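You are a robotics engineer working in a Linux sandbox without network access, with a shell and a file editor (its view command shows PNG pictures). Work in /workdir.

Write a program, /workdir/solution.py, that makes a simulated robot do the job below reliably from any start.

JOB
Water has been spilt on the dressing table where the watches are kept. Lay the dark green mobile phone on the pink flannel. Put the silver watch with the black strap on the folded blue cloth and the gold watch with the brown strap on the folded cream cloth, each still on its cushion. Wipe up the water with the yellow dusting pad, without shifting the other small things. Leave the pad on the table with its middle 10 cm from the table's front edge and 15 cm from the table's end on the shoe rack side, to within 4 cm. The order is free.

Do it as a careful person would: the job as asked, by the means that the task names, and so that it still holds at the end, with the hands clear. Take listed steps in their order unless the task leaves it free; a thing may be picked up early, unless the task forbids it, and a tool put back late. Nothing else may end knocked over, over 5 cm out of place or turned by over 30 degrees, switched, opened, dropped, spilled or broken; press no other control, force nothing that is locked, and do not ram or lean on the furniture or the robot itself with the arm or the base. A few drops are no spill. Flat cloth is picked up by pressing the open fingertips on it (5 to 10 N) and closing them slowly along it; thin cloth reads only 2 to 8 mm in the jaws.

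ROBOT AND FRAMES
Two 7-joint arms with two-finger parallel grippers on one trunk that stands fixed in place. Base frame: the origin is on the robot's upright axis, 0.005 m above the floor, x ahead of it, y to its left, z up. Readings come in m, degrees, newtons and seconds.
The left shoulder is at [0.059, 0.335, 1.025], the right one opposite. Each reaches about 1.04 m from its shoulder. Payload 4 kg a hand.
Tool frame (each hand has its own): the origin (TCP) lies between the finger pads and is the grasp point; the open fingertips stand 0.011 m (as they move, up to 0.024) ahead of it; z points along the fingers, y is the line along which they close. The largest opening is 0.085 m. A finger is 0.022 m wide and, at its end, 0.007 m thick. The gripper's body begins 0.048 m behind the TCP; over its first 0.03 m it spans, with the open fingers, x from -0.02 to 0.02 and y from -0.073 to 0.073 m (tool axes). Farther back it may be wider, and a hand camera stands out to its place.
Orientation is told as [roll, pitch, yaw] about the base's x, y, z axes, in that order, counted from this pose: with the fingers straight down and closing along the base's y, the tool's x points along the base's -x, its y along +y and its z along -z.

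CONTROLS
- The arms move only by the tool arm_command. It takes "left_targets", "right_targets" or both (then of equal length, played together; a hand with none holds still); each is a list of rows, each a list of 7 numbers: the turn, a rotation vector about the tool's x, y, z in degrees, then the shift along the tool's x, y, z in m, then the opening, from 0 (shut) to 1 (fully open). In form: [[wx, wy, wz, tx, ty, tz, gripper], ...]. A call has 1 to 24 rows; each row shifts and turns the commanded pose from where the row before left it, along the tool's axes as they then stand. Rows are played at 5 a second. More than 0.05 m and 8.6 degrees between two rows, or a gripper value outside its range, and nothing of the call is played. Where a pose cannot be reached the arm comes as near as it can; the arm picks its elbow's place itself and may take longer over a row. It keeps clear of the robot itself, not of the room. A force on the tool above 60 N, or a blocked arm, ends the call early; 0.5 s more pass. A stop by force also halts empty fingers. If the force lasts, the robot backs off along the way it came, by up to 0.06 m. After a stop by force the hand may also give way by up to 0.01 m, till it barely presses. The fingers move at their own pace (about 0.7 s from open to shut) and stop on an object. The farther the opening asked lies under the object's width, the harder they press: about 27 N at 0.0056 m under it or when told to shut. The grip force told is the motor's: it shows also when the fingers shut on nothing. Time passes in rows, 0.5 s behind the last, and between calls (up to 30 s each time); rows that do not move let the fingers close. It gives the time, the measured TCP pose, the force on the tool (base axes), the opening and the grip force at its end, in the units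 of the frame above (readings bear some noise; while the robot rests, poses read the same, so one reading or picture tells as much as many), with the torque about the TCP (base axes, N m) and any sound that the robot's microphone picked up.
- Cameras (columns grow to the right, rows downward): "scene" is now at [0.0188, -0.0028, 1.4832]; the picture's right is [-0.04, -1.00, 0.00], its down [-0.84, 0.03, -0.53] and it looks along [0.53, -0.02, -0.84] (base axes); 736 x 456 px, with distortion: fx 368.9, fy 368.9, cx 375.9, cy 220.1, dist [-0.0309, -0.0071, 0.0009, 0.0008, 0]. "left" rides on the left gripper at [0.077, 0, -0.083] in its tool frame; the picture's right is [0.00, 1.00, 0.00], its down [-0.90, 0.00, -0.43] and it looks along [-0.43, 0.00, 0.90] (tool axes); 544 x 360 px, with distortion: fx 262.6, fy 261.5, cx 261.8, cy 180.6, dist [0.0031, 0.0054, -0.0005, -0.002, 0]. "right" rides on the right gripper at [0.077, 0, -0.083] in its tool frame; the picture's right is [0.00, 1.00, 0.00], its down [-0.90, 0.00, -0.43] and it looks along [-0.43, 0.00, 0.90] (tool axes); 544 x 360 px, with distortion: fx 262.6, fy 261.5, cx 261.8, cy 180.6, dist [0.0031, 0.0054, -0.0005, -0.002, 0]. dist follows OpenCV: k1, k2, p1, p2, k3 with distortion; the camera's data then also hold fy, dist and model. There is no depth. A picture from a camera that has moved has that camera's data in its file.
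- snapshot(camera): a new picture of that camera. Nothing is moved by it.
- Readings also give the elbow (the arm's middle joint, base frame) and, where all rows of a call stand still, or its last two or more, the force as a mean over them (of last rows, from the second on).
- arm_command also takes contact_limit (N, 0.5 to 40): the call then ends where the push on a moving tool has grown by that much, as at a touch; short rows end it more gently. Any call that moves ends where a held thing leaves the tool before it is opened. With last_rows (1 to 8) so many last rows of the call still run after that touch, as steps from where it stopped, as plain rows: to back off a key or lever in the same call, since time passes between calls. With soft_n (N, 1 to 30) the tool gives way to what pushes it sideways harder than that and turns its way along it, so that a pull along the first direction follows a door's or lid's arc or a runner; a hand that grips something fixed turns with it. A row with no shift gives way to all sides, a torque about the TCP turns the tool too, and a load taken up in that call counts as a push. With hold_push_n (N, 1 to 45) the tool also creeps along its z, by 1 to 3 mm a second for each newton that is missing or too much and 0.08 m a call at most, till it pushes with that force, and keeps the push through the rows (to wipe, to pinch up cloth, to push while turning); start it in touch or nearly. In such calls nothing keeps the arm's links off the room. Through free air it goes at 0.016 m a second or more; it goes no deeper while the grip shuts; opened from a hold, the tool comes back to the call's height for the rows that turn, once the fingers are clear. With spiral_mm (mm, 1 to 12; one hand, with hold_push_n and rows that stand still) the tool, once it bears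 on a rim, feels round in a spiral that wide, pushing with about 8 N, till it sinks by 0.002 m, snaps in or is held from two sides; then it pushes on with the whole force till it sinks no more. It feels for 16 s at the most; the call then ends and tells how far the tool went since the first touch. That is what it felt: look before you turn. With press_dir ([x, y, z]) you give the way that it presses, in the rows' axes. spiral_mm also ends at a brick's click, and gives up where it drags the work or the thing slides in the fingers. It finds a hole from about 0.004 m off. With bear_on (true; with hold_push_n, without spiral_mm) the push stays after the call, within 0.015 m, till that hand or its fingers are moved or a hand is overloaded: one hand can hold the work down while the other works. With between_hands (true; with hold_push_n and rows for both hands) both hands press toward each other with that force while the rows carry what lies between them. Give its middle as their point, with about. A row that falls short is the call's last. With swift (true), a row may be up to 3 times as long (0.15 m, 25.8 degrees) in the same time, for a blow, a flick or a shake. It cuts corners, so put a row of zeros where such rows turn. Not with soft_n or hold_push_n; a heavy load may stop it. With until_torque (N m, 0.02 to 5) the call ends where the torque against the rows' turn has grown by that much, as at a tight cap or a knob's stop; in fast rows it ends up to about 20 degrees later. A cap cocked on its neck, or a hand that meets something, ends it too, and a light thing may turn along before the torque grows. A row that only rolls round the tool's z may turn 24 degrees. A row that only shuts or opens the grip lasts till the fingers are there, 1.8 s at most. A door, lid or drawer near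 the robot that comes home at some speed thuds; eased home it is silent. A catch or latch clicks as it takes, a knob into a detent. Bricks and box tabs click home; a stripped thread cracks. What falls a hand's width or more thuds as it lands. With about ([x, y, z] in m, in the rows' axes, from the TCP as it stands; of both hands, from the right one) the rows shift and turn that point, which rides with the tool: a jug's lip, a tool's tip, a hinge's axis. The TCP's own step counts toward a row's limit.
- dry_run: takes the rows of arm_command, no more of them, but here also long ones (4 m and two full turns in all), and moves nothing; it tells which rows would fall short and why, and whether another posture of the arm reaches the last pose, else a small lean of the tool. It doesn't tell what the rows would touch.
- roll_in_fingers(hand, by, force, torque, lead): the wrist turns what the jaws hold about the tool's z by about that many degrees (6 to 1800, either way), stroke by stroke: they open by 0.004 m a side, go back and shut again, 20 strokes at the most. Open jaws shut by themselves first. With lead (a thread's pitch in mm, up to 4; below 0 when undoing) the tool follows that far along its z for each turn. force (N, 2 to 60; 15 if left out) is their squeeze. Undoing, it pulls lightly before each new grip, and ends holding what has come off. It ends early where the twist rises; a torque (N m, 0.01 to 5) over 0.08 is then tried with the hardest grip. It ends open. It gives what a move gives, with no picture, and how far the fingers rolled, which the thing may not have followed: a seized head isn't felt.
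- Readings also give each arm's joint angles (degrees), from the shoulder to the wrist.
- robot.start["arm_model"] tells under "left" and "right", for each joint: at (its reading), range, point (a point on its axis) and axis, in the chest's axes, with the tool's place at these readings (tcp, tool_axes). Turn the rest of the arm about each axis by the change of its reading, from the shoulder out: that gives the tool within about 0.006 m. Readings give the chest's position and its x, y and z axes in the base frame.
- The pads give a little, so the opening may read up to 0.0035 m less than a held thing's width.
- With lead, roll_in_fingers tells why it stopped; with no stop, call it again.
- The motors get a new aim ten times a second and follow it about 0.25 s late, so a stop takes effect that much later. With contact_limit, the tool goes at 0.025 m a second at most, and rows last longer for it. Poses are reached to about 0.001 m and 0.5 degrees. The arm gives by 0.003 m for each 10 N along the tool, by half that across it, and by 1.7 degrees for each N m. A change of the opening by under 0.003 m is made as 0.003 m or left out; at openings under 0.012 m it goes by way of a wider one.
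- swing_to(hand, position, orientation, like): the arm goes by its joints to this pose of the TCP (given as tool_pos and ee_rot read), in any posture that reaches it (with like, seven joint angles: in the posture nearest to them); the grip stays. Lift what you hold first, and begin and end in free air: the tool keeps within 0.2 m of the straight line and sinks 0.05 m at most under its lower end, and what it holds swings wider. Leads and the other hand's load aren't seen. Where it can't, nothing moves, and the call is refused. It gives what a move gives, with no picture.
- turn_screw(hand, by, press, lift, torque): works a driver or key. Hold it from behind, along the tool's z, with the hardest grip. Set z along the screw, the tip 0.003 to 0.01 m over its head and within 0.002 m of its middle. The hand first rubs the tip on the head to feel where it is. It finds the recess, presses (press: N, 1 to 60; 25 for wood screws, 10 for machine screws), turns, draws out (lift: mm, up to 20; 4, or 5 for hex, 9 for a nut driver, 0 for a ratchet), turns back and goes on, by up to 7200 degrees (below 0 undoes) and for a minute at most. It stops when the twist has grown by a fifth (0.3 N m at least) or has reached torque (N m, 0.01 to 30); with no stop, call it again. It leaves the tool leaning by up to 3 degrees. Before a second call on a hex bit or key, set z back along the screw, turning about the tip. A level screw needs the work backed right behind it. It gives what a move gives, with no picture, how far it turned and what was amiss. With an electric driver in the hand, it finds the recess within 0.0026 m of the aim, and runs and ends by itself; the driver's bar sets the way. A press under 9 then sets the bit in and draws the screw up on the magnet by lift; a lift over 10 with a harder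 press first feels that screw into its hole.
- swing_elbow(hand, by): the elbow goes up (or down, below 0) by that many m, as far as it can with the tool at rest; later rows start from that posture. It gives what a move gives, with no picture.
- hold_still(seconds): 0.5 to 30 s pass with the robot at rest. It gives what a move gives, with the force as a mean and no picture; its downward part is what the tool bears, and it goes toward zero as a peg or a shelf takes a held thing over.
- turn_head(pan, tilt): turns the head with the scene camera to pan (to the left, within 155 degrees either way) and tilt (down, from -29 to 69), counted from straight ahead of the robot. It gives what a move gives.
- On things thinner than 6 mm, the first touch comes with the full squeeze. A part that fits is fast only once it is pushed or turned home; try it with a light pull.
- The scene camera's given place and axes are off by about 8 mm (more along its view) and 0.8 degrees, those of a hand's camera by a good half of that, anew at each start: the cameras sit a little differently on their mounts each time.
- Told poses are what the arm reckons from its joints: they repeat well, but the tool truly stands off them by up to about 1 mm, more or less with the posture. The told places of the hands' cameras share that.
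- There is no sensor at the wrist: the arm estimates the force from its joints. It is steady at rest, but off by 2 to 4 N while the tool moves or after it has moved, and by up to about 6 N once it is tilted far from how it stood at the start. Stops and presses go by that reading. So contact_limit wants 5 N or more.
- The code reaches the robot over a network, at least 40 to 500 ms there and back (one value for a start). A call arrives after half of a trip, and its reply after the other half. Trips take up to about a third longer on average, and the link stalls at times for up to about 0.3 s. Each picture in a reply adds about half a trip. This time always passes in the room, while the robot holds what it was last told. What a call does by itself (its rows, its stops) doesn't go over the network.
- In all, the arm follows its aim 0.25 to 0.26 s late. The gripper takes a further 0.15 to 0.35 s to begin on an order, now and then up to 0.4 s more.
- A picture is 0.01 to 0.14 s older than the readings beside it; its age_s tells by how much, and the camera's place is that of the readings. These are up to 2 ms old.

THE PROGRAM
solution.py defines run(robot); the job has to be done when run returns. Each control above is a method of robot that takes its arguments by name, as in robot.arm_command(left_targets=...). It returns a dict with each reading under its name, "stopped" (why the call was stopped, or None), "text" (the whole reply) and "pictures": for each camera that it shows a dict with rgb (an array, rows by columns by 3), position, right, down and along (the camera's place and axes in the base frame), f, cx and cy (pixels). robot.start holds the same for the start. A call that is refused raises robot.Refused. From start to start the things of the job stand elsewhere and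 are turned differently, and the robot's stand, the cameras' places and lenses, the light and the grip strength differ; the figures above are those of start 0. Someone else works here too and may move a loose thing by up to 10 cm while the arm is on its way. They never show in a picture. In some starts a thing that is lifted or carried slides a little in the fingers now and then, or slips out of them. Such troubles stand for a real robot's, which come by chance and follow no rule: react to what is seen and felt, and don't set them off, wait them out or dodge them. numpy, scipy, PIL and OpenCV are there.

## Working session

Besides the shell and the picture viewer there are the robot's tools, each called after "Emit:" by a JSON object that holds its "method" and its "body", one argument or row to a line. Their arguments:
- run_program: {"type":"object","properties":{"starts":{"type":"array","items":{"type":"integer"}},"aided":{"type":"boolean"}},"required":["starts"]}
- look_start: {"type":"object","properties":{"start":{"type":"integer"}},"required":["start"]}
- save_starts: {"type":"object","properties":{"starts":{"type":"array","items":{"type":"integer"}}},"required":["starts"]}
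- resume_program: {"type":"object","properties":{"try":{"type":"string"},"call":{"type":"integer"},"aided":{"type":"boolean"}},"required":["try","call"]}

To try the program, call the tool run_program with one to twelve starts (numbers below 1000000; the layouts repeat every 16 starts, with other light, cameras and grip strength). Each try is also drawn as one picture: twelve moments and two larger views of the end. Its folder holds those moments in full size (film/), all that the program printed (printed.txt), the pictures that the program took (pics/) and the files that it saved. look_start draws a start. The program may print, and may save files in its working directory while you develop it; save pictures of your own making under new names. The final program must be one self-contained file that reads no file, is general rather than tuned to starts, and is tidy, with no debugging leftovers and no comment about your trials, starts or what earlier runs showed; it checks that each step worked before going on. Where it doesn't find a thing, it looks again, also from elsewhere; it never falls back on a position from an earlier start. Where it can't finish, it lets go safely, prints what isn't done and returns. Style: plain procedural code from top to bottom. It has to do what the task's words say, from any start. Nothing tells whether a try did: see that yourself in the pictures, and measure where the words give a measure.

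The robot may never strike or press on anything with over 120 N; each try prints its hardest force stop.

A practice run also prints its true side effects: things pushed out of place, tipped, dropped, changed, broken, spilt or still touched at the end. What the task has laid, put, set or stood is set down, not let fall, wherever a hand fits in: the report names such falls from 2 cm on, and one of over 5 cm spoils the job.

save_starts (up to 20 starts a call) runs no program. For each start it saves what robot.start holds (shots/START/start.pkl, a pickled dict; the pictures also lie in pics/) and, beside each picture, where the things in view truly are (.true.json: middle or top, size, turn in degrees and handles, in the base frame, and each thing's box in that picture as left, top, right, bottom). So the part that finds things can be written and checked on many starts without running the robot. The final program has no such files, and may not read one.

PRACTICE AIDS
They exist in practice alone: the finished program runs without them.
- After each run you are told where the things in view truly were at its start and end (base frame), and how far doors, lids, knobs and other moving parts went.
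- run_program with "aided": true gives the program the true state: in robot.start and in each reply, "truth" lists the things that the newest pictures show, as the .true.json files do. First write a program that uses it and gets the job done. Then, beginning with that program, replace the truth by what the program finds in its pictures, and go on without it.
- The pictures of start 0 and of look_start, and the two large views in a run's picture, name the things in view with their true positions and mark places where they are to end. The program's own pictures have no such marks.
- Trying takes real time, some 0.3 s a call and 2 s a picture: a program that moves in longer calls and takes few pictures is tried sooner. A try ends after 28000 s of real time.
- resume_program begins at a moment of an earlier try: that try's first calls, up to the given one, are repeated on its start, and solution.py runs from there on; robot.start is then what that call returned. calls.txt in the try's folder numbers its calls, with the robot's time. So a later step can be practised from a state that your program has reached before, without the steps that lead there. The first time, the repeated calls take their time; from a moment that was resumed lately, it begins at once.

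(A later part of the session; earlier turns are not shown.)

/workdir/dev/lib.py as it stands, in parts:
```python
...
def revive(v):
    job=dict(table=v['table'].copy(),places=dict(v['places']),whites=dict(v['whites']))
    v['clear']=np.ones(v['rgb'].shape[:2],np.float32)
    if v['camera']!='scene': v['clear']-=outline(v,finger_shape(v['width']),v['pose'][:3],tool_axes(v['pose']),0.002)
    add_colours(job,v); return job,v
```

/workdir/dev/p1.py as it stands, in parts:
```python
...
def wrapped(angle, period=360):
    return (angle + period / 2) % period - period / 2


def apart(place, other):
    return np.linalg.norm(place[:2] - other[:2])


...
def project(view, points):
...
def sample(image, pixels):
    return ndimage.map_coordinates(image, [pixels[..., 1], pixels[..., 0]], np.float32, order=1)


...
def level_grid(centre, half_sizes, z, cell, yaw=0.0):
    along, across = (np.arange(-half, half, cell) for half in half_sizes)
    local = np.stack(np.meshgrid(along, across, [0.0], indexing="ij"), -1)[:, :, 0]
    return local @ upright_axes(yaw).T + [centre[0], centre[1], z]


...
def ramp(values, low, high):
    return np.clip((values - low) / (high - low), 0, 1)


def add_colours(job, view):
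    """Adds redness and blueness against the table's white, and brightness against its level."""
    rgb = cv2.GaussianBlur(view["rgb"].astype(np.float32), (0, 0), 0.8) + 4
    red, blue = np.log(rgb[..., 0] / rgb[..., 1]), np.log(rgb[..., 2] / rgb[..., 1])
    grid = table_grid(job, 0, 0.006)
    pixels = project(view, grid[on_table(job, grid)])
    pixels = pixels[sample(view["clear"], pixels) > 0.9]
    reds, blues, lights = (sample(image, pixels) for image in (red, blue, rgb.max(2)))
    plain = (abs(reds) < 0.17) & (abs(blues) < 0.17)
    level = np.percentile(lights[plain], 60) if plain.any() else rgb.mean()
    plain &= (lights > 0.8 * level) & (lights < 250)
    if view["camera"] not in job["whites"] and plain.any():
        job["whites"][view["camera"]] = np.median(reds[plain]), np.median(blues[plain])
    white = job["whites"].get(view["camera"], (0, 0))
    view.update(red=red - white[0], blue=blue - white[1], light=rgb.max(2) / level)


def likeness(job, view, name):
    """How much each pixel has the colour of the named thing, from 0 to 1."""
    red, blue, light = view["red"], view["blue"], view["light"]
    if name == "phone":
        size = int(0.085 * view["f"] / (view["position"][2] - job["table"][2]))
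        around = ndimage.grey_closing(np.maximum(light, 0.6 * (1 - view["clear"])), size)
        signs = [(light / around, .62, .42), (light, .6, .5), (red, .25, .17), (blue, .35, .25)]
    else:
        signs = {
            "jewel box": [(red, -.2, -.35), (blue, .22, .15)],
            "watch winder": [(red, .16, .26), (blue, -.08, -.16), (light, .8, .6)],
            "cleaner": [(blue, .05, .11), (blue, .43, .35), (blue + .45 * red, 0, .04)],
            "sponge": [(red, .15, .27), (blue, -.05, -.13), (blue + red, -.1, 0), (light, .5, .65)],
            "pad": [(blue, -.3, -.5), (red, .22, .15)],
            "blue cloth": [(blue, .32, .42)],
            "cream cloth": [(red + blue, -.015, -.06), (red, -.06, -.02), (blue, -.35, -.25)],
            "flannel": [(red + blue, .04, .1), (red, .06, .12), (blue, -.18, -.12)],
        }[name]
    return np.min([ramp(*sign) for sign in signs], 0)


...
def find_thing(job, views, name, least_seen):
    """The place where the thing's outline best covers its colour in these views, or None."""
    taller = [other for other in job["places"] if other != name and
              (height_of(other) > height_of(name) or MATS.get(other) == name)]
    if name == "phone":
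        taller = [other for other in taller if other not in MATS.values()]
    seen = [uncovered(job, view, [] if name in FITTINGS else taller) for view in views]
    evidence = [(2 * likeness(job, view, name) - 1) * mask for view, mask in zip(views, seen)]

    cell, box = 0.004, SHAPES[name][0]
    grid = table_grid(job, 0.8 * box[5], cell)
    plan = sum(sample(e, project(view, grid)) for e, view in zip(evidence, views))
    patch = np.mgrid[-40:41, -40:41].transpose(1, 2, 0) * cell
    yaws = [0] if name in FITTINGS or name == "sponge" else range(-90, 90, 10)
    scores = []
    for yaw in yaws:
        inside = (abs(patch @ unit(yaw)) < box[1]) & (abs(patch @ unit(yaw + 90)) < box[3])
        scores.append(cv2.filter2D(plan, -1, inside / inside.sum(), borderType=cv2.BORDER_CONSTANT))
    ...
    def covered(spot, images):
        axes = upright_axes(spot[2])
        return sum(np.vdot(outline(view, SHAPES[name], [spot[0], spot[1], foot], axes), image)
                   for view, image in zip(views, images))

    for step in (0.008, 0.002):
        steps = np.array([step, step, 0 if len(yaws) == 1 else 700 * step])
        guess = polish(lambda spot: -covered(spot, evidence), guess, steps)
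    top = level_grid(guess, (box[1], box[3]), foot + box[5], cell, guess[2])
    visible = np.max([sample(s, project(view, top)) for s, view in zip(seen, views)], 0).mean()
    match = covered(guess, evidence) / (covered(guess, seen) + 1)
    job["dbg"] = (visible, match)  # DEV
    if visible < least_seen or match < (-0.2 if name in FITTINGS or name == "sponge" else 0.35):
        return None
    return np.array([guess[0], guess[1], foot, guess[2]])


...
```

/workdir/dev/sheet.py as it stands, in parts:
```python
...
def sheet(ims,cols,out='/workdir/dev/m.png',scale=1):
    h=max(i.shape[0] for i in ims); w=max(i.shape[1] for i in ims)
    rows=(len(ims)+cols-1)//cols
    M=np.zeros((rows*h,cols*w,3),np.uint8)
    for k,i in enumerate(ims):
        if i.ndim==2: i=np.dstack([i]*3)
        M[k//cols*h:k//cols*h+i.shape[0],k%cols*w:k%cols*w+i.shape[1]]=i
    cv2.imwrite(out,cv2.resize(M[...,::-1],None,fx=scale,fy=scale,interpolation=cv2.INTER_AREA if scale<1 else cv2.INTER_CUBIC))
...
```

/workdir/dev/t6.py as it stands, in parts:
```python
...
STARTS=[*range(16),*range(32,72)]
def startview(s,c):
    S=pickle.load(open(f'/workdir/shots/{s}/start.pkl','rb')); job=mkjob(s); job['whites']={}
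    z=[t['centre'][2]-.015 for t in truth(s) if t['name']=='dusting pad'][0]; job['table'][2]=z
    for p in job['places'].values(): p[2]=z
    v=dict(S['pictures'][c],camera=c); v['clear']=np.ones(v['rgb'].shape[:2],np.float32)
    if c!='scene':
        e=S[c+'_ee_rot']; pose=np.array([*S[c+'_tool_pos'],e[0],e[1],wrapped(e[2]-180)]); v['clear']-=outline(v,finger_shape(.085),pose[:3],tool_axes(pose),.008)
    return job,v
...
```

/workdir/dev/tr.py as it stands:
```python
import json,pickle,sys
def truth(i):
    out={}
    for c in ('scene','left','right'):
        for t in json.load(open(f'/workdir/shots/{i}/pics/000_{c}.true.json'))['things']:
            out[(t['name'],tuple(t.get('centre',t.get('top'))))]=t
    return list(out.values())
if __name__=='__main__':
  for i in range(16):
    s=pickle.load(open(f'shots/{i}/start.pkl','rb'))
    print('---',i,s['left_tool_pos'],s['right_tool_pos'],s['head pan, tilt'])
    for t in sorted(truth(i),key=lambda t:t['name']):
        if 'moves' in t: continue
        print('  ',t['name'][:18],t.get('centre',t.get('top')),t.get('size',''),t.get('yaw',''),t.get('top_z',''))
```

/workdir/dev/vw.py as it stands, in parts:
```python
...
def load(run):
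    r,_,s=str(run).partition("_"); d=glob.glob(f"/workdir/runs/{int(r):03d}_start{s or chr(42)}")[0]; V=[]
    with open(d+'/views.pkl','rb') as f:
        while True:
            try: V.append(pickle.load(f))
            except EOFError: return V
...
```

```bash
cd /workdir && cat dev/p4.py; cat dev/lg.sh dev/lib.py dev/vw.py dev/t6.py
```

```text
# ---------------------------------------------------------------- moving things

def note_around(job, view, name):
    """Renews the places of a thing and of its neighbours in full view; whether it was seen."""
    note_places(job, [view], [other for other in LOOSE if other != name], 0.75)
    return name in note_places(job, [view], [name])


def locate(robot, job, name):
    """Looks closely at a thing: where it was last seen, else wherever a new survey shows it."""
    for _ in range(3):
        if name in job["places"]:
            before = job["places"][name]
            if note_around(job, look_down(robot, job, hand_for(before), before), name):
                if apart(job["places"][name], before) < 0.04:
                    return True
                continue
        note_places(job, survey(robot, job), LOOSE)
    return False


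def in_place(job, name):
    place = job["places"][name]
    if name == "pad":
        return apart(place, goal_of(job, name)) < 0.015
    box = SHAPES[name][0]
    corners = np.array(list(itertools.product(box[:2], box[2:4], [0]))) @ upright_axes(place[3]).T
    return MATS[name] in job["places"] and all(
        depth_inside(job, MATS[name], place[:3] + corner) > 0 for corner in corners)


def choose_plan(robot, job, name, spot, most=FORBIDDEN):
    """A grasp costing at most this much, with which the arm can bring the thing to the spot."""
    hand, place = "left" if name in WATCHES else "right", job["places"][name]
    for grasp in plan_grasps(job, hand, name):
        goal = plan_release(job, name, grasp, spot)
        say(job, name, "grasp", grasp["pose"][3:].round(), grasp["dbg"], round(grasp["cost"], 1), goal)  # DEV
        if grasp["cost"] < most and goal is not None:
            poses = [overhead(job, grasp["pose"]), *holding_poses(grasp, np.array([place, goal]))]
            if in_reach(robot, job, hand, poses):
                return grasp
    return None


def approach(robot, job, name, grasp):
    """Brings the open hand to just over its grasp; the pose to go on to, or None if it has moved."""
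    hand, planned = grasp["hand"], job["places"][name]
    job["openings"][hand] = grasp["opening"]
    pose = grasp["pose"]
    if not fly_to(robot, job, hand, pose):
        return None
    for height in (0.09, 0.035):
        if not (feel_to(robot, job, hand, raised(pose, height), 0.005)
                and note_around(job, take_view(robot, job, hand), name)):
            return None
        place = job["places"][name]
        place[3] = planned[3] + wrapped(place[3] - planned[3], 180)
        if apart(place, planned) > 0.008 or abs(place[3] - planned[3]) > 12:
            return None
        pose = holding_poses(grasp, place)
    return pose


def holds(job, hand, name):
    """Whether the fingers are stopped by something as wide as this thing."""
    least, most = HELD_WIDTHS[name]
    return least < width_of(job, hand) < most and job["reading"][hand + "_grip_force"] > 3


def let_go(robot, job, hand, opening):
    set_fingers(robot, job, hand, opening)
    rise(robot, job, hand)


def pick_up(robot, job, name, grasp):
    hand = grasp["hand"]
    pose = approach(robot, job, name, grasp)
    if pose is not None:
        feel_to(robot, job, hand, pose, 0.003)
        if pose_of(job, hand)[2] < pose[2] + 0.003:
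            set_fingers(robot, job, hand, SQUEEZES[name])
            say(job, name, "shut", width_of(job, hand), job["reading"][hand + "_grip_force"], job["reading"][hand + "_wrist_force"])  # DEV
            if holds(job, hand, name):
                return True
    let_go(robot, job, hand, grasp["opening"])
    return False


def held_place(job, grasp):
    pose = pose_of(job, grasp["hand"])
    yaw = pose[5] + grasp["twist"]
    return np.array([*pose[:3] - upright_axes(yaw) @ grasp["offset"], yaw])


def carry(robot, job, name, grasp, goal):
    """Carries the held thing to just over this place; False if it was lost or there is no way."""
    hand = grasp["hand"]
    if not holds(job, hand, name):
        return False
    route = plan_route(job, name, grasp, held_place(job, grasp) + [0, 0, 0.008, 0],
                       goal + [0, 0, 0.018, 0])
    say(job, "route", None if route is None else (np.c_[to_table(job, route), route[:, 2] - job["table"][2]] * 1000).round().astype(int).tolist())  # DEV
    arrived = route is not None and move(robot, job, hand, holding_poses(grasp, route), 0.015)
    job["places"][name] = held_place(job, grasp)
    return arrived and holds(job, hand, name)


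def set_down(robot, job, name, grasp):
    """Lowers what the hand still holds until it stands, and lets go."""
    hand, place = grasp["hand"], held_place(job, grasp)
    place[2] = level_at(job, place)
    lowest = raised(holding_poses(grasp, place), -0.005)
    for leeway in (0.0, 0.008):
        if holds(job, hand, name) and held_place(job, grasp)[2] > place[2] + leeway:
            feel_to(robot, job, hand, lowest)
    say(job, name, "down", held_place(job, grasp)[2] - place[2], width_of(job, hand), job["reading"][hand + "_wrist_force"])  # DEV
    job["places"][name] = place
    let_go(robot, job, hand, grasp["opening"])


def deliver(robot, job, name, grasp):
    """Carries the held thing to its goal, follows its mat if that has moved, and sets it down."""
    for _ in range(3):
        goal = plan_release(job, name, grasp, goal_of(job, name))
        if goal is None or not carry(robot, job, name, grasp, goal) or name not in MATS:
            break
        if not note_places(job, [take_view(robot, job, grasp["hand"])], [MATS[name]], 0.15):
            del job["places"][MATS[name]]
            break
        if apart(goal, goal_of(job, name)) < 0.012:
            break
    set_down(robot, job, name, grasp)


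def slide_phone(robot, job):
    """Draws the phone out into the open with two fingertips."""
    plan = plan_slide(job)
    if plan is not None:
        touch, end = plan
        hand = touch["hand"]
        say(job, "slide", hand, touch["pose"][3:], end - job["places"]["phone"], end)  # DEV
        pose = approach(robot, job, "phone", touch)
        if pose is not None:
            feel_to(robot, job, hand, pose)
            if pose_of(job, hand)[2] < pose[2] + 0.004:
                move(robot, job, hand, [pose_of(job, hand)] * 6, hold_push_n=6)
                say(job, "pressed", pose_of(job, hand) - pose, job["reading"][hand + "_wrist_force"])  # DEV
                move(robot, job, hand, [pose_of(job, hand) + holding_poses(touch, end) - pose],
                     0.006, hold_push_n=6)
                say(job, "slid", job["reading"][hand + "_wrist_force"])  # DEV
                job["places"]["phone"] = end
        rise(robot, job, hand)


def relocate(robot, job, name):
    """Brings a thing to where it belongs; True once a close look shows it there."""
    mat, knocks = MATS.get(name, name), job["knocks"]
    for attempt in range(8):
        if job["knocks"] > knocks:
            return False
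        if not ((mat in job["places"] or locate(robot, job, mat)) and locate(robot, job, name)):
            return False
        if in_place(job, name):
            return True
        roomy = 5.5 if name == "phone" and attempt < 3 else FORBIDDEN
        grasp = choose_plan(robot, job, name, goal_of(job, name), roomy)
        if grasp is None and name == "phone":
            slide_phone(robot, job)
        elif grasp is None:
            return False
        elif pick_up(robot, job, name, grasp):
            deliver(robot, job, name, grasp)
    return False


# ---------------------------------------------------------------- the job

def wipe_puddle(robot, job, grasp):
    """Presses the held pad on the table and draws it across the puddle, back and across again."""
    hand, ends = grasp["hand"], plan_stroke(job, grasp, job["puddle"])
    if ends is None or not carry(robot, job, "pad", grasp, ends[0]):
        return False
    near, far = holding_poses(grasp, np.array(ends))
    feel_to(robot, job, hand, near)
    for pose in (far, near, far):
        pose[2] = pose_of(job, hand)[2]
        move(robot, job, hand, [pose], 0.008, hold_push_n=6)
        say(job, "stroke", to_table(job, held_place(job, grasp)), held_place(job, grasp)[2] - job["table"][2], job["reading"][hand + "_wrist_force"], width_of(job, hand))  # DEV
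        if not holds(job, hand, "pad"):
            return False
    return True


def wipe_up(robot, job):
    """Wipes, lays the pad aside and looks at the spot with both hands, until it is dry."""
    for depth, length in itertools.product((0.06, 0.2), (0.5, 0.7, 0.3)):
        if job["puddle"] is None:
            spot = from_table(job, depth, length)
            job["puddle"] = find_water(job, [look_down(robot, job, hand_for(spot), spot)])
    for _ in range(6):
        if job["puddle"] is None or not locate(robot, job, "pad"):
            return
        spot = job["puddle"].mean(0)
        say(job, "puddle", to_table(job, spot), len(job["puddle"]))  # DEV
        grasp = choose_plan(robot, job, "pad", goal_of(job, "pad"))
        if grasp is None or plan_stroke(job, grasp, job["puddle"]) is None:
            return
        if pick_up(robot, job, "pad", grasp):
            wiped = wipe_puddle(robot, job, grasp)
            deliver(robot, job, "pad", grasp)
            if wiped:
                job["wiped"] = True
                job["puddle"] = find_water(job, [look_down(robot, job, hand, spot)
                                                 for hand in ("right", "left")])


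def inspect(robot, job):
    """Surveys the table anew and tells which steps it does not show as done."""
    views = survey(robot, job)
    found = note_places(job, views, LOOSE)
    job["puddle"] = find_water(job, views)
    done = [name for name in found if name in STEPS and in_place(job, name)]
    if job["wiped"] and job["puddle"] is None:
        done.append("water")
    return [step for step in STEPS if step not in done]


def run(robot):
    robot = Spy(robot)  # DEV
    job = {"reading": robot.start, "openings": {"left": OPEN, "right": OPEN},
           "table": np.array([0.5, -0.55, USUAL_TABLE_HEIGHT, 0.0]), "places": {},
           "whites": {}, "offsets": {}, "puddle": None, "wiped": False, "knocks": 0}
    undone = list(STEPS)
    if get_bearings(robot, job):
        for _ in range(3):
            for step in undone:
                if step == "water":
                    wipe_up(robot, job)
                else:
                    relocate(robot, job, step)
            undone = inspect(robot, job)
            say(job, "UNDONE", undone)  # DEV
            for hand in PARKED:
                park(robot, job, hand)
            if not undone:
                break
    for step in undone:
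        print("Not done:", STEPS[step])
#!/bin/bash
# brief log of run number $1
for d in /workdir/runs/$(printf %03d $1)_*; do echo "== $(basename $d) shuts: $(grep -E ' shut ' $d/log.txt | awk '{printf "%s ", substr($2,1,3)}') plans: $(grep -c ' grasp ' $d/log.txt) slides: $(grep -c ' slide ' $d/log.txt)"; grep -E 'STOP|SHORT|DRY|UNDONE' $d/log.txt | sed 's/  */ /g' | cut -c1-${2:-170} | head -${3:-8}; done
import sys,glob
sys.path.insert(0,'/workdir/dev')
exec(''.join(open(f).read() for f in sorted(glob.glob('/workdir/dev/p[0-9].py'))))
from vw import load
from sheet import sheet
np.set_printoptions(precision=3,suppress=True,linewidth=200)
def say(*a): pass
def check(*a): pass
def revive(v):
    job=dict(table=v['table'].copy(),places=dict(v['places']),whites=dict(v['whites']))
    v['clear']=np.ones(v['rgb'].shape[:2],np.float32)
    if v['camera']!='scene': v['clear']-=outline(v,finger_shape(v['width']),v['pose'][:3],tool_axes(v['pose']),0.002)
    add_colours(job,v); return job,v
import pickle,sys,glob,cv2,numpy as np
sys.path.insert(0,'/workdir/dev')
from sheet import sheet
def load(run):
    r,_,s=str(run).partition("_"); d=glob.glob(f"/workdir/runs/{int(r):03d}_start{s or chr(42)}")[0]; V=[]
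    with open(d+'/views.pkl','rb') as f:
        while True:
            try: V.append(pickle.load(f))
            except EOFError: return V
if __name__=='__main__':
    V=load(sys.argv[1]); idx=eval(sys.argv[2]) if len(sys.argv)>2 else range(len(V)); ims=[]
    for i in idx:
        im=V[i]['rgb'].copy()
        if im.shape[1]>600: im=cv2.resize(im,(544,337),interpolation=cv2.INTER_AREA)
        cv2.putText(im,str(i),(5,22),0,0.8,(255,0,0),2); ims.append(im)
    sheet(ims,int(sys.argv[3]) if len(sys.argv)>3 else 3,scale=float(sys.argv[4]) if len(sys.argv)>4 else 0.8)
import sys,time,pickle; sys.path.insert(0,'/workdir/dev')
from lib import *
from t2 import mkjob
from tr import truth
STARTS=[*range(16),*range(32,72)]
def startview(s,c):
    S=pickle.load(open(f'/workdir/shots/{s}/start.pkl','rb')); job=mkjob(s); job['whites']={}
    z=[t['centre'][2]-.015 for t in truth(s) if t['name']=='dusting pad'][0]; job['table'][2]=z
    for p in job['places'].values(): p[2]=z
    v=dict(S['pictures'][c],camera=c); v['clear']=np.ones(v['rgb'].shape[:2],np.float32)
    if c!='scene':
        e=S[c+'_ee_rot']; pose=np.array([*S[c+'_tool_pos'],e[0],e[1],wrapped(e[2]-180)]); v['clear']-=outline(v,finger_shape(.085),pose[:3],tool_axes(pose),.008)
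    return job,v
if __name__=='__main__':
  R={}
  for s in STARTS:
    for c in ('scene','left','right'):
        job,v=startview(s,c); z=job['table'][2]
        for n,g in (('cream',level_grid(job['places']['cream cloth'],(.04,.04),z+.012,.004)),('wet',level_grid(from_table(job,.06,.47),(.02,.015),z,.002))):
            px=project(v,g).reshape(-1,2); px=px[sample(v['clear'],px)>.9]
            if len(px)>40: R.setdefault((c,n),[]).append((s,*[np.percentile(sample(v['rgb'][...,k],px),60) for k in range(3)]))
  for k,a in R.items():
    a=np.array(a); m=a[:,1:].max(1); print(k,len(a),np.percentile(m,[0,25,50,75,90]).round(),'clipped:',[(int(r[0]),*r[1:].astype(int).tolist()) for r in a[m>249]])
  m=pickle.load(open('/workdir/shots/0/start.pkl','rb'))['arm_model']['right']; print(m.get('range'))
```

```bash
cd /workdir/dev && ls ../runs && python3 vw.py 12_9 "[0,1,2,3,4,5,6,7,8]" 3 0.9; cat t2.py tr.py
```

```text
002_start14
003_start14
004_start10
005_start5
006_start5
007_start16
007_start17
007_start18
007_start24
007_start25
007_start30
008_start7
009_start7
010_start7
011_start1
011_start14
011_start2
011_start8
012_start14
012_start2
012_start8
012_start9
import sys,time
sys.path.insert(0,'/workdir/dev')
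exec(open('/workdir/dev/p1.py').read()+open('/workdir/dev/p2.py').read())
from tr import truth
from tf import frame
np.set_printoptions(suppress=True,linewidth=200)
def mkjob(s):
    o,yaw,R=frame(s%16); T=truth(s%16); y=np.degrees(yaw); z=0.76
    g=lambda n:[np.array([*t['centre'][:2],z,t.get('yaw',y)]) for t in T if t['name'].endswith(n)]
    cl=sorted(g('polishing cloth'),key=lambda a:a[1]); W=g('cushion'); f=lambda u,v:np.array([*(o+R@[u,v]),z,y])
    return dict(table=f(-.015,-.02),places={'jewel box':f(.355,.35),'watch winder':f(.365,.62),'cleaner':f(.291,.9),'sponge':g('sponge')[0],'pad':g('pad')[0],'phone':g('phone')[0],'blue cloth':cl[0],'cream cloth':cl[1],'flannel':g('flannel')[0],'silver watch':W[0],'gold watch':W[1]})
if __name__=='__main__':
  for s in range(16):
    job=mkjob(s)
    for n,h in (('gold watch','left'),('silver watch','left'),('pad','right'),('phone','right')):
        if n=='phone':
            G=plan_grasps(job,h,n)
            if not G or G[0]['cost']>5.5:
                t0=time.time(); sl=plan_slide(job)
                sl or print(s,'slide',sl and (sl[0]['hand'],sl[0]['pose'][3:].round(),((sl[1]-job['places'][n])*[1000,1000,1,1]).round()),round(time.time()-t0,1))
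                if sl: job['places'][n]=sl[1]
        t0=time.time(); G=plan_grasps(job,h,n); t1=time.time(); rel=None
        for gr in G:
            rel=plan_release(job,n,gr,goal_of(job,n))
            if rel is not None: break
        if rel is None: print(s,n,'NONE',len(G)); continue
        rt=plan_route(job,n,gr,job['places'][n]+[0,0,.008,0],rel+[0,0,.018,0]) if len(sys.argv)>1 else None
        if gr['cost']>4 or rt is None: print(s,n[:5],gr['pose'][3:].round(),gr['dbg'],'cost %.1f'%gr['cost'],'t %.1f %.1f'%(t1-t0,time.time()-t1),None if rt is None else (len(rt),round(rt[:,2].max()-.76,3).item()))
        if rt is None and len(sys.argv)>1: print('  rel',rel,job['places'][n],carry_gaps(job,n,gr,np.array([job['places'][n]+[0,0,.025,0],rel+[0,0,.02,0]])))
        job['places'][n]=rel
import json,pickle,sys
def truth(i):
    out={}
    for c in ('scene','left','right'):
        for t in json.load(open(f'/workdir/shots/{i}/pics/000_{c}.true.json'))['things']:
            out[(t['name'],tuple(t.get('centre',t.get('top'))))]=t
    return list(out.values())
if __name__=='__main__':
  for i in range(16):
    s=pickle.load(open(f'shots/{i}/start.pkl','rb'))
    print('---',i,s['left_tool_pos'],s['right_tool_pos'],s['head pan, tilt'])
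    for t in sorted(truth(i),key=lambda t:t['name']):
        if 'moves' in t: continue
        print('  ',t['name'][:18],t.get('centre',t.get('top')),t.get('size',''),t.get('yaw',''),t.get('top_z',''))
```

View /workdir/dev/m.png

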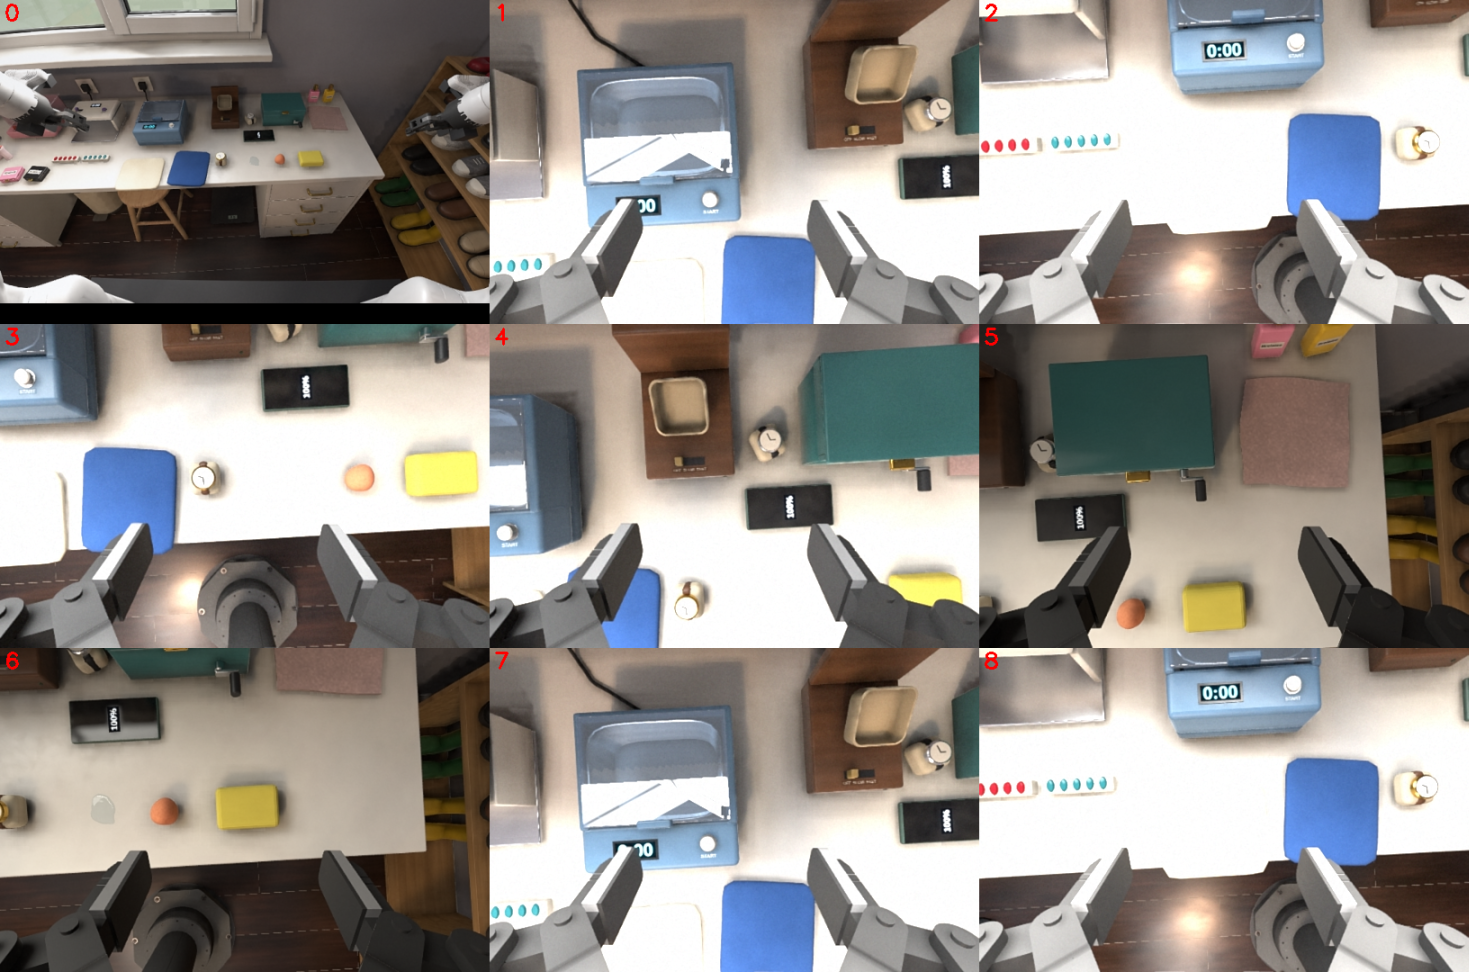

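```bash
cd /workdir/dev && cat sheet.py && cat > t7.py <<'E'
from t6 import *
ims=[]
for s in (52,66,71,12,5,7,40,61,70,1,34,38):
    row=[]
    for c in ('scene','left'):
        job,v=startview(s,c); z=job['table'][2]
        g=level_grid(job['places']['cream cloth'],(.15,.15),z+.008,.0015,job['table'][3])[::-1,::-1]
        px=project(v,g); im=np.stack([sample(v['rgb'][...,k],px) for k in range(3)],-1)
        im=np.uint8(np.clip((im-175)*255/80,0,255)).copy(); cv2.putText(im,f'{s}{c[0]}',(3,15),0,.5,(255,0,0),1); ims.append(im)
sheet(ims,6,scale=1.0)
E
python3 t7.py
```

```text
import pickle,sys,cv2,numpy as np
def sheet(ims,cols,out='/workdir/dev/m.png',scale=1):
    h=max(i.shape[0] for i in ims); w=max(i.shape[1] for i in ims)
    rows=(len(ims)+cols-1)//cols
    M=np.zeros((rows*h,cols*w,3),np.uint8)
    for k,i in enumerate(ims):
        if i.ndim==2: i=np.dstack([i]*3)
        M[k//cols*h:k//cols*h+i.shape[0],k%cols*w:k%cols*w+i.shape[1]]=i
    cv2.imwrite(out,cv2.resize(M[...,::-1],None,fx=scale,fy=scale,interpolation=cv2.INTER_AREA if scale<1 else cv2.INTER_CUBIC))
if __name__=='__main__':
    L=pickle.load(open(sys.argv[1]+'/log.pkl','rb'))
    sheet([l['pic']['rgb'] for l in L if l['cam']!='scene'],int(sys.argv[2]),scale=float(sys.argv[3]))
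```

View /workdir/dev/m.png

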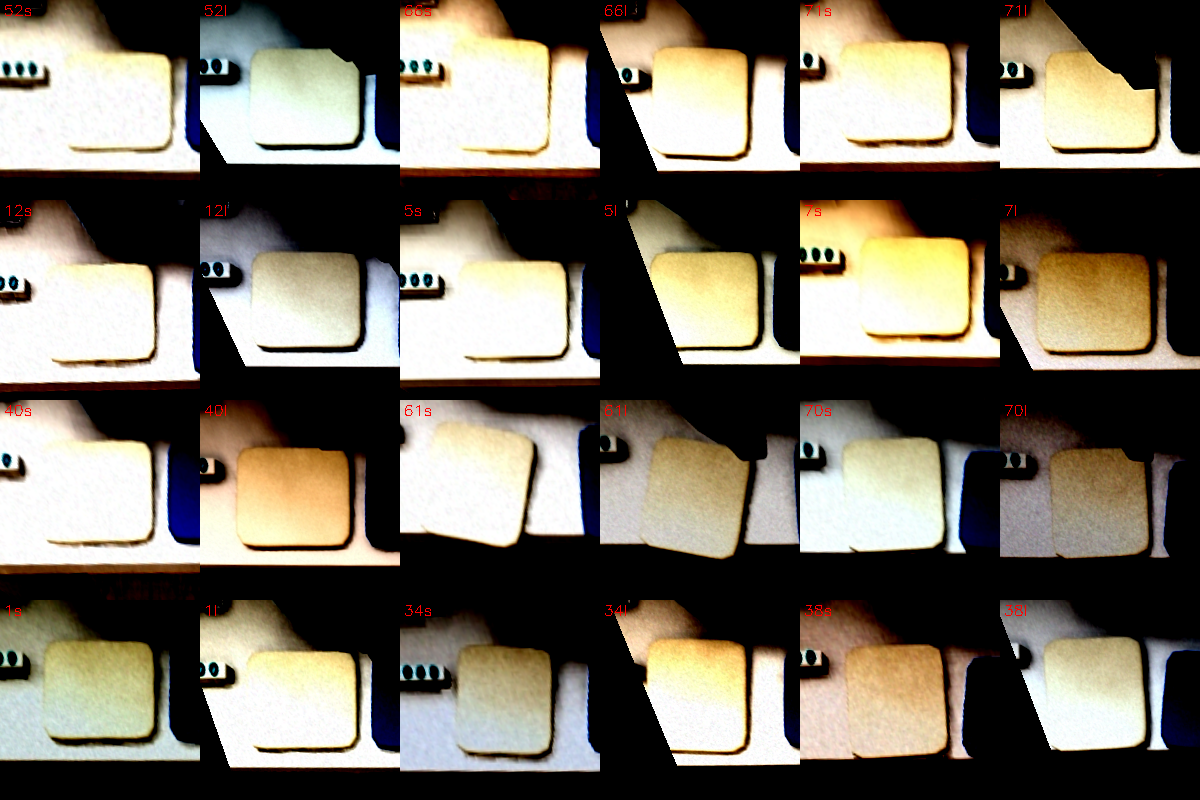

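```bash
cd /workdir/dev && python3 - <<'E'
import re
s=open('p1.py').read()
s=s.replace('''    """Adds redness and blueness against the table's white, and brightness against its level."""''','''    """Adds redness and blueness against the table's white, brightness against its level, and glare."""''')
s=s.replace('''    view.update(red=red - white[0], blue=blue - white[1], light=rgb.max(2) / level)
''','''    view.update(red=red - white[0], blue=blue - white[1], light=rgb.max(2) / level,
                glare=ramp(rgb, 247, 253))
''')
s=s.replace('''    """How much each pixel has the colour of the named thing, from 0 to 1."""
    red, blue, light = view["red"], view["blue"], view["light"]
''','''    """How much each pixel has the colour of the named thing, from 0 to 1; a half if unknown."""
    red, blue, light, glare = view["red"], view["blue"], view["light"], view["glare"]
    if name == "cream cloth":
        yellowness = -blue - red * (1 - glare[..., 0])
        cream = np.min([ramp(yellowness, .015, .06), ramp(red + glare[..., 0], -.06, -.02),
                        ramp(blue, -.35, -.25), 1 - glare[..., 2]], 0)
        return np.maximum(cream, glare[..., 1:].max(2) / 2)
''')
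s=s.replace('''            "cream cloth": [(red + blue, -.015, -.06), (red, -.06, -.02), (blue, -.35, -.25)],
''','')
open('p1.py','w').write(s)
E
cat > t7.py <<'E'
from t6 import *
ims=[]
for s in (52,66,71,12,5,7,40,61,70,1,34,38,9,0,45):
    for c in ('scene','left'):
        job,v=startview(s,c); z=job['table'][2]; add_colours(job,v)
        g=level_grid(job['places']['cream cloth'],(.15,.2),z+.008,.002,job['table'][3])[::-1,::-1]
        px=project(v,g); im=np.dstack([np.uint8(255*sample(likeness(job,v,'cream cloth'),px))]*3).copy()
        cv2.putText(im,f'{s}{c[0]}',(3,15),0,.5,(255,0,0),1); ims.append(im)
sheet(ims,6,scale=1.0)
E
python3 t7.py
```

```text
(no output)
```

View /workdir/dev/m.png

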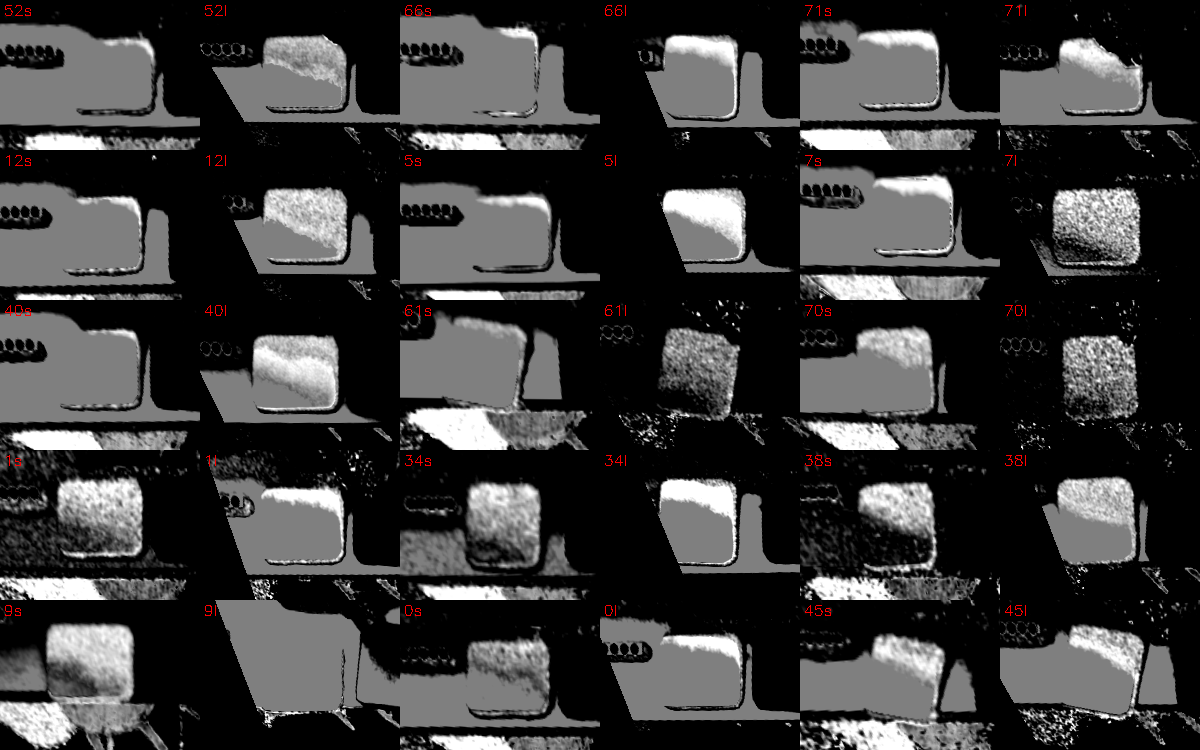

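```bash
cd /workdir/dev && cat > t8.py <<'E'
from t6 import *
ims=[]
for s,c in ((61,'left'),(38,'scene'),(7,'left'),(70,'left'),(1,'scene'),(33,'left'),(35,'left'),(36,'scene')):
    job,v=startview(s,c); z=job['table'][2]; add_colours(job,v)
    g=level_grid(job['places']['cream cloth'],(.15,.25),z+.008,.002,job['table'][3])[::-1,::-1]
    px=project(v,g); f=lambda a:sample(cv2.GaussianBlur(a,(0,0),1),px)
    r,b,l=f(v['red']),f(v['blue']),f(np.log(v['light']))
    for a in (r/.1,b/.1,(r+b)/.1,(r-b)/.2,l/.4):
        im=cv2.applyColorMap(np.uint8(np.clip(a*127+128,0,255)),cv2.COLORMAP_TURBO)[...,::-1].copy(); cv2.putText(im,f'{s}{c[0]}',(3,15),0,.5,(255,255,255),1); ims.append(im)
sheet(ims,5,scale=1.0)
E
python3 t8.py
```

```text
(no output)
```

View /workdir/dev/m.png

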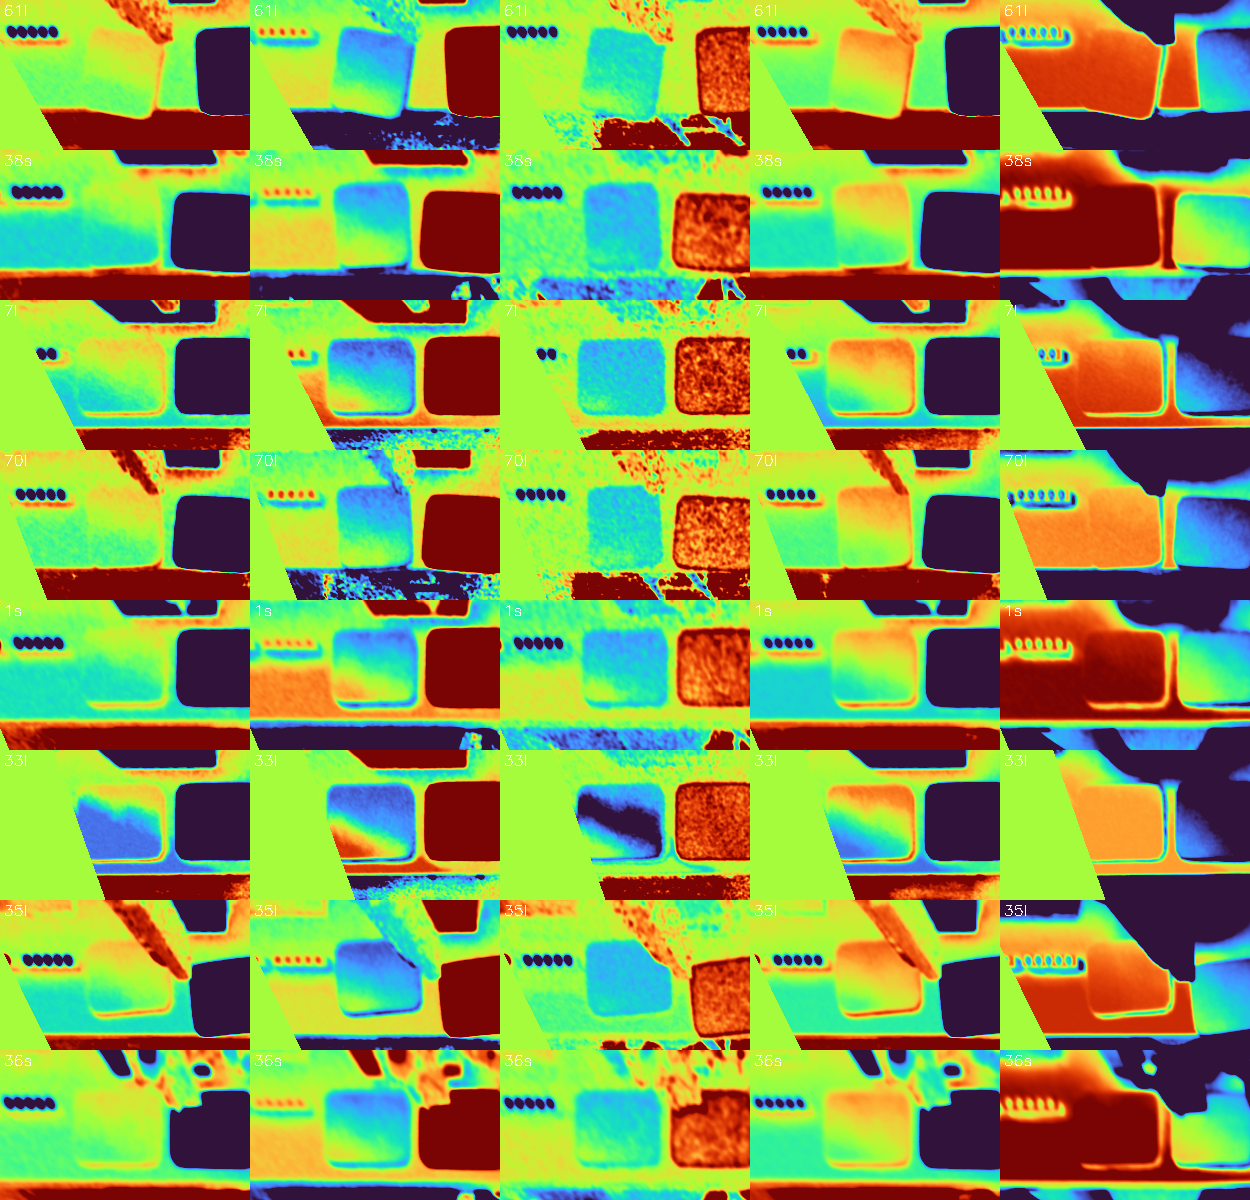

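```bash
cd /workdir/dev && python3 - <<'E'
s=open('p1.py').read()
a=s.index('    if name == "cream cloth":\n        yellowness'); b=s.index('    if name == "phone":\n        size')
s=s[:a]+'''    if name == "cream cloth":
        # Daylight and lamplight move redness and blueness opposite ways; the cloth lowers their sum.
        yellow = -cv2.GaussianBlur(blue + 1.15 * red * (1 - glare[..., 0]), (0, 0), 1.2)
        cream = np.min([ramp(yellow, .012, .034), ramp(red + glare[..., 0], -.12, -.08),
                        ramp(blue, -.3, -.2), ramp(light, .5, .7), 1 - glare[..., 2]], 0)
        return np.maximum(cream, 0.55 * glare.max(2))
'''+s[b:]
open('p1.py','w').write(s)
E
cat > t7.py <<'E'
from t6 import *
R=[]
for s in STARTS:
    for c in ('scene','left'):
        job,v=startview(s,c); add_colours(job,v); T=job['places'].pop('cream cloth')
        job['force']=1
        p=find_thing(job,[v],'cream cloth',0); vis,match=job['dbg']
        e=job['dbgg']; R.append((s,c=='left',1000*apart(e,T),wrapped(e[2]-T[3],180),vis,match))
R=np.array(R); np.save('/tmp/r.npy',R)
for k in (0,1):
    a=R[R[:,1]==k]; print('err pct',np.percentile(a[:,2],[50,90,100]),'match',np.percentile(a[:,5],[0,10,25,50])); print(a[(a[:,2]>30)|(a[:,5]<.15)].round(2))
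E
sed -i 's/    job\["dbg"\] = (visible, match)  # DEV/    job["dbg"] = (visible, match); job["dbgg"] = guess  # DEV/' p1.py; time python3 t7.py
```

```text
err pct [ 14.242  31.873 114.736] match [0.111 0.277 0.416 0.591]
[[  7.     0.    43.23 -89.76   0.88   0.33]
 [ 33.     0.    33.08   0.57   0.99   0.62]
 [ 40.     0.   114.74  59.38   1.     0.22]
 [ 48.     0.    33.48   0.55   0.97   0.42]
 [ 49.     0.    81.96  72.9    0.59   0.39]
 [ 52.     0.    12.95  -9.85   1.     0.11]
 [ 61.     0.    38.73   1.03   1.     0.26]
 [ 64.     0.    30.67   3.06   1.     0.62]
 [ 66.     0.     9.8   -5.12   0.99   0.14]]
err pct [  6.808  19.159 270.154] match [0.058 0.175 0.407 0.609]
[[  4.     1.   158.96  89.57   0.16   0.1 ]
 [  9.     1.    33.19 -85.69   0.99   0.1 ]
 [ 36.     1.   270.15  62.37   0.09   0.06]
 [ 37.     1.    47.23 -23.19   0.64   0.62]
 [ 45.     1.    10.58 -89.19   0.57   0.12]
 [ 52.     1.     6.09  -0.12   0.45   0.14]
 [ 60.     1.     4.51   1.43   0.74   0.12]
 [ 61.     1.    41.75  -7.66   0.37   0.55]]
real	0m13.304s
user	0m12.766s
sys	0m0.523s
```

```bash
cd /workdir/dev && python3 - <<'E'
s=open('p1.py').read()
s=s.replace('''        yellow = -cv2.GaussianBlur(blue + 1.15 * red * (1 - glare[..., 0]), (0, 0), 1.2)
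        cream = np.min([ramp(yellow, .012, .034), ramp(red + glare[..., 0], -.12, -.08),
                        ramp(blue, -.3, -.2), ramp(light, .5, .7), 1 - glare[..., 2]], 0)
''','''        red = red + glare[..., 0] * (0.03 - red)
        yellow = -cv2.GaussianBlur(blue + 1.15 * red, (0, 0), 1.2)
        cream = np.min([ramp(yellow, .012, .034), ramp(red, -.12, -.08), ramp(blue, -.3, -.2),
                        ramp(light, .5, .7), 1 - glare[..., 2]], 0)
''')
s=s.replace('''    evidence = [(2 * likeness(job, view, name) - 1) * mask for view, mask in zip(views, seen)]
''','''    evidence = [(2 * likeness(job, view, name) - 1) * mask for view, mask in zip(views, seen)]
    telling = [abs(image) for image in evidence]
''')
s=s.replace('''for s, view in zip(seen, views)], 0).mean()
    match = covered(guess, evidence) / (covered(guess, seen) + 1)''','''for s, view in zip(telling, views)], 0).mean()
    match = covered(guess, evidence) / (covered(guess, telling) + 1)''')
open('p1.py','w').write(s)
E
sed -i 's/(a\[:,5\]<.15)/(a[:,5]<.4)|(a[:,4]<.2)/' t7.py; python3 t7.py
cat > t9.py <<'E'
# single-view errors of find_thing on stored runs
from lib import *
TN = {"sponge": "sponge", "pad": "dusting pad", "phone": "phone", "blue cloth": "polishing cloth", "cream cloth": "polishing cloth", "flannel": "flannel"}
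names=sys.argv[1].split(','); runs=sys.argv[2].split(',') if len(sys.argv)>2 else ['10','11_1','11_14','12_2','12_8','12_9']
for n in names:
  R=[]
  for r in runs:
    V=load(r)[:45]
    for i,v in enumerate(V):
        if i<7 or v['camera']=='scene' or n not in v['places']: continue
        job,v=revive(v); T=[t for t in v['truth'] or [] if t['name'].endswith(TN[n])]
        p=find_thing(job,[v],n,0.15)
        if not T:
            if p is not None: print('ghost',r,i,job['dbg'])
            continue
        t=min(T,key=lambda t:apart(job['places'][n],np.array(t['centre'])))
        if apart(job['places'][n],np.array(t['centre']))>.12: continue
        R.append((runs.index(r),i,p is not None,1000*apart(job['dbgg'],np.array(t['centre'])),*job['dbg']))
  R=np.array(R); f=R[R[:,2]==1]; print(n,len(R),len(f),np.percentile(f[:,3],[50,90,100]),'full view:',np.percentile(f[f[:,4]>.75][:,3],[50,90,100])); print(f[np.argsort(-f[:,3])[:4]].round(2)); m=R[(R[:,2]==0)&(R[:,4]>.5)&(R[:,3]<30)]; len(m) and print('missed',m.round(2)[:5])
E
time python3 t9.py "sponge,cream cloth"; python3 -c "
from tr import truth
print([t for t in truth(0) if 'sponge' in t['name']],[t for t in truth(9) if 'sponge' in t['name']])"
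```

```text
err pct [ 14.394  38.414 132.541] match [0.317 0.474 0.679 0.767]
[[  4.     0.    30.24   0.89   0.34   0.83]
 [  5.     0.    10.07  -2.73   0.14   0.38]
 [  7.     0.    43.62  89.17   0.14   0.82]
 [ 12.     0.    19.95  -1.59   0.12   0.68]
 [ 33.     0.    32.68   0.41   0.32   0.93]
 [ 40.     0.   114.58  59.32   0.5    0.36]
 [ 41.     0.     6.74  -0.46   0.18   0.68]
 [ 43.     0.     8.42   1.29   0.17   0.64]
 [ 48.     0.    33.21   0.61   0.13   0.74]
 [ 49.     0.    81.96  72.9    0.5    0.49]
 [ 52.     0.    14.34  -4.26   0.13   0.37]
 [ 57.     0.    14.45  -1.05   0.12   0.75]
 [ 61.     0.    93.8  -22.01   0.46   0.49]
 [ 64.     0.    30.67   3.06   0.92   0.7 ]
 [ 66.     0.   110.01 -31.35   0.39   0.32]
 [ 71.     0.   132.54  57.02   0.46   0.34]]
err pct [  6.607  19.625 270.154] match [0.624 0.763 0.84  0.892]
[[  1.     1.     2.13   1.36   0.15   0.86]
 [  3.     1.     1.13  -2.19   0.12   0.9 ]
 [  4.     1.   157.45  88.54   0.02   0.96]
 [  9.     1.     8.25  -1.53   0.1    0.98]
 [ 14.     1.     6.51  -0.02   0.13   0.9 ]
 [ 36.     1.   270.15  62.37   0.01   0.62]
 [ 37.     1.    47.23 -23.19   0.55   0.73]
 [ 40.     1.     8.24  -0.52   0.19   0.89]
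 [ 43.     1.    25.7    0.29   0.17   0.73]
 [ 45.     1.    10.62 -89.27   0.06   0.87]
 [ 52.     1.    11.04  -1.25   0.04   0.94]
 [ 56.     1.     8.95   1.07   0.05   0.83]
 [ 59.     1.     4.78   0.73   0.17   0.89]
 [ 60.     1.     1.56  -0.1    0.07   0.96]
 [ 61.     1.    41.88  -7.59   0.24   0.87]
 [ 66.     1.     3.37   0.29   0.2    0.71]
 [ 68.     1.     3.77   0.23   0.11   0.85]
 [ 71.     1.     2.36   1.9    0.05   0.73]]
sponge 171 65 [10.017 12.604 17.495] full view: [ 9.186 11.783 17.495]
[[ 2.   13.    1.   17.49  0.94  0.12]
 [ 0.   30.    1.   14.17  0.98  0.09]
 [ 4.   32.    1.   13.31  0.34  0.6 ]
 [ 4.   30.    1.   13.2   0.95  0.22]]
cream cloth 174 21 [ 1.801  5.233 23.592] full view: [1.466 2.434 2.953]
[[ 1.   35.    1.   23.59  0.16  0.92]
 [ 1.   10.    1.   14.46  0.39  0.95]
 [ 1.   37.    1.    5.23  0.23  0.83]
 [ 1.   36.    1.    3.8   0.73  0.97]]
[{'name': 'make-up sponge', 'centre': [0.559, -0.09, 0.773], 'corners': [[0.567, -0.071, 0.768], [0.543, -0.078, 0.772], [0.549, -0.107, 0.769], [0.581, -0.098, 0.775]], 'top_z': 0.794, 'box': [286, 176, 312, 202]}] [{'name': 'make-up sponge', 'centre': [0.59, -0.131, 0.776], 'corners': [[0.598, -0.112, 0.771], [0.574, -0.118, 0.775], [0.58, -0.148, 0.772], [0.612, -0.138, 0.778]], 'top_z': 0.797, 'box': [334, 155, 372, 191]}]
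real	0m26.294s
user	0m25.724s
sys	0m0.483s
```

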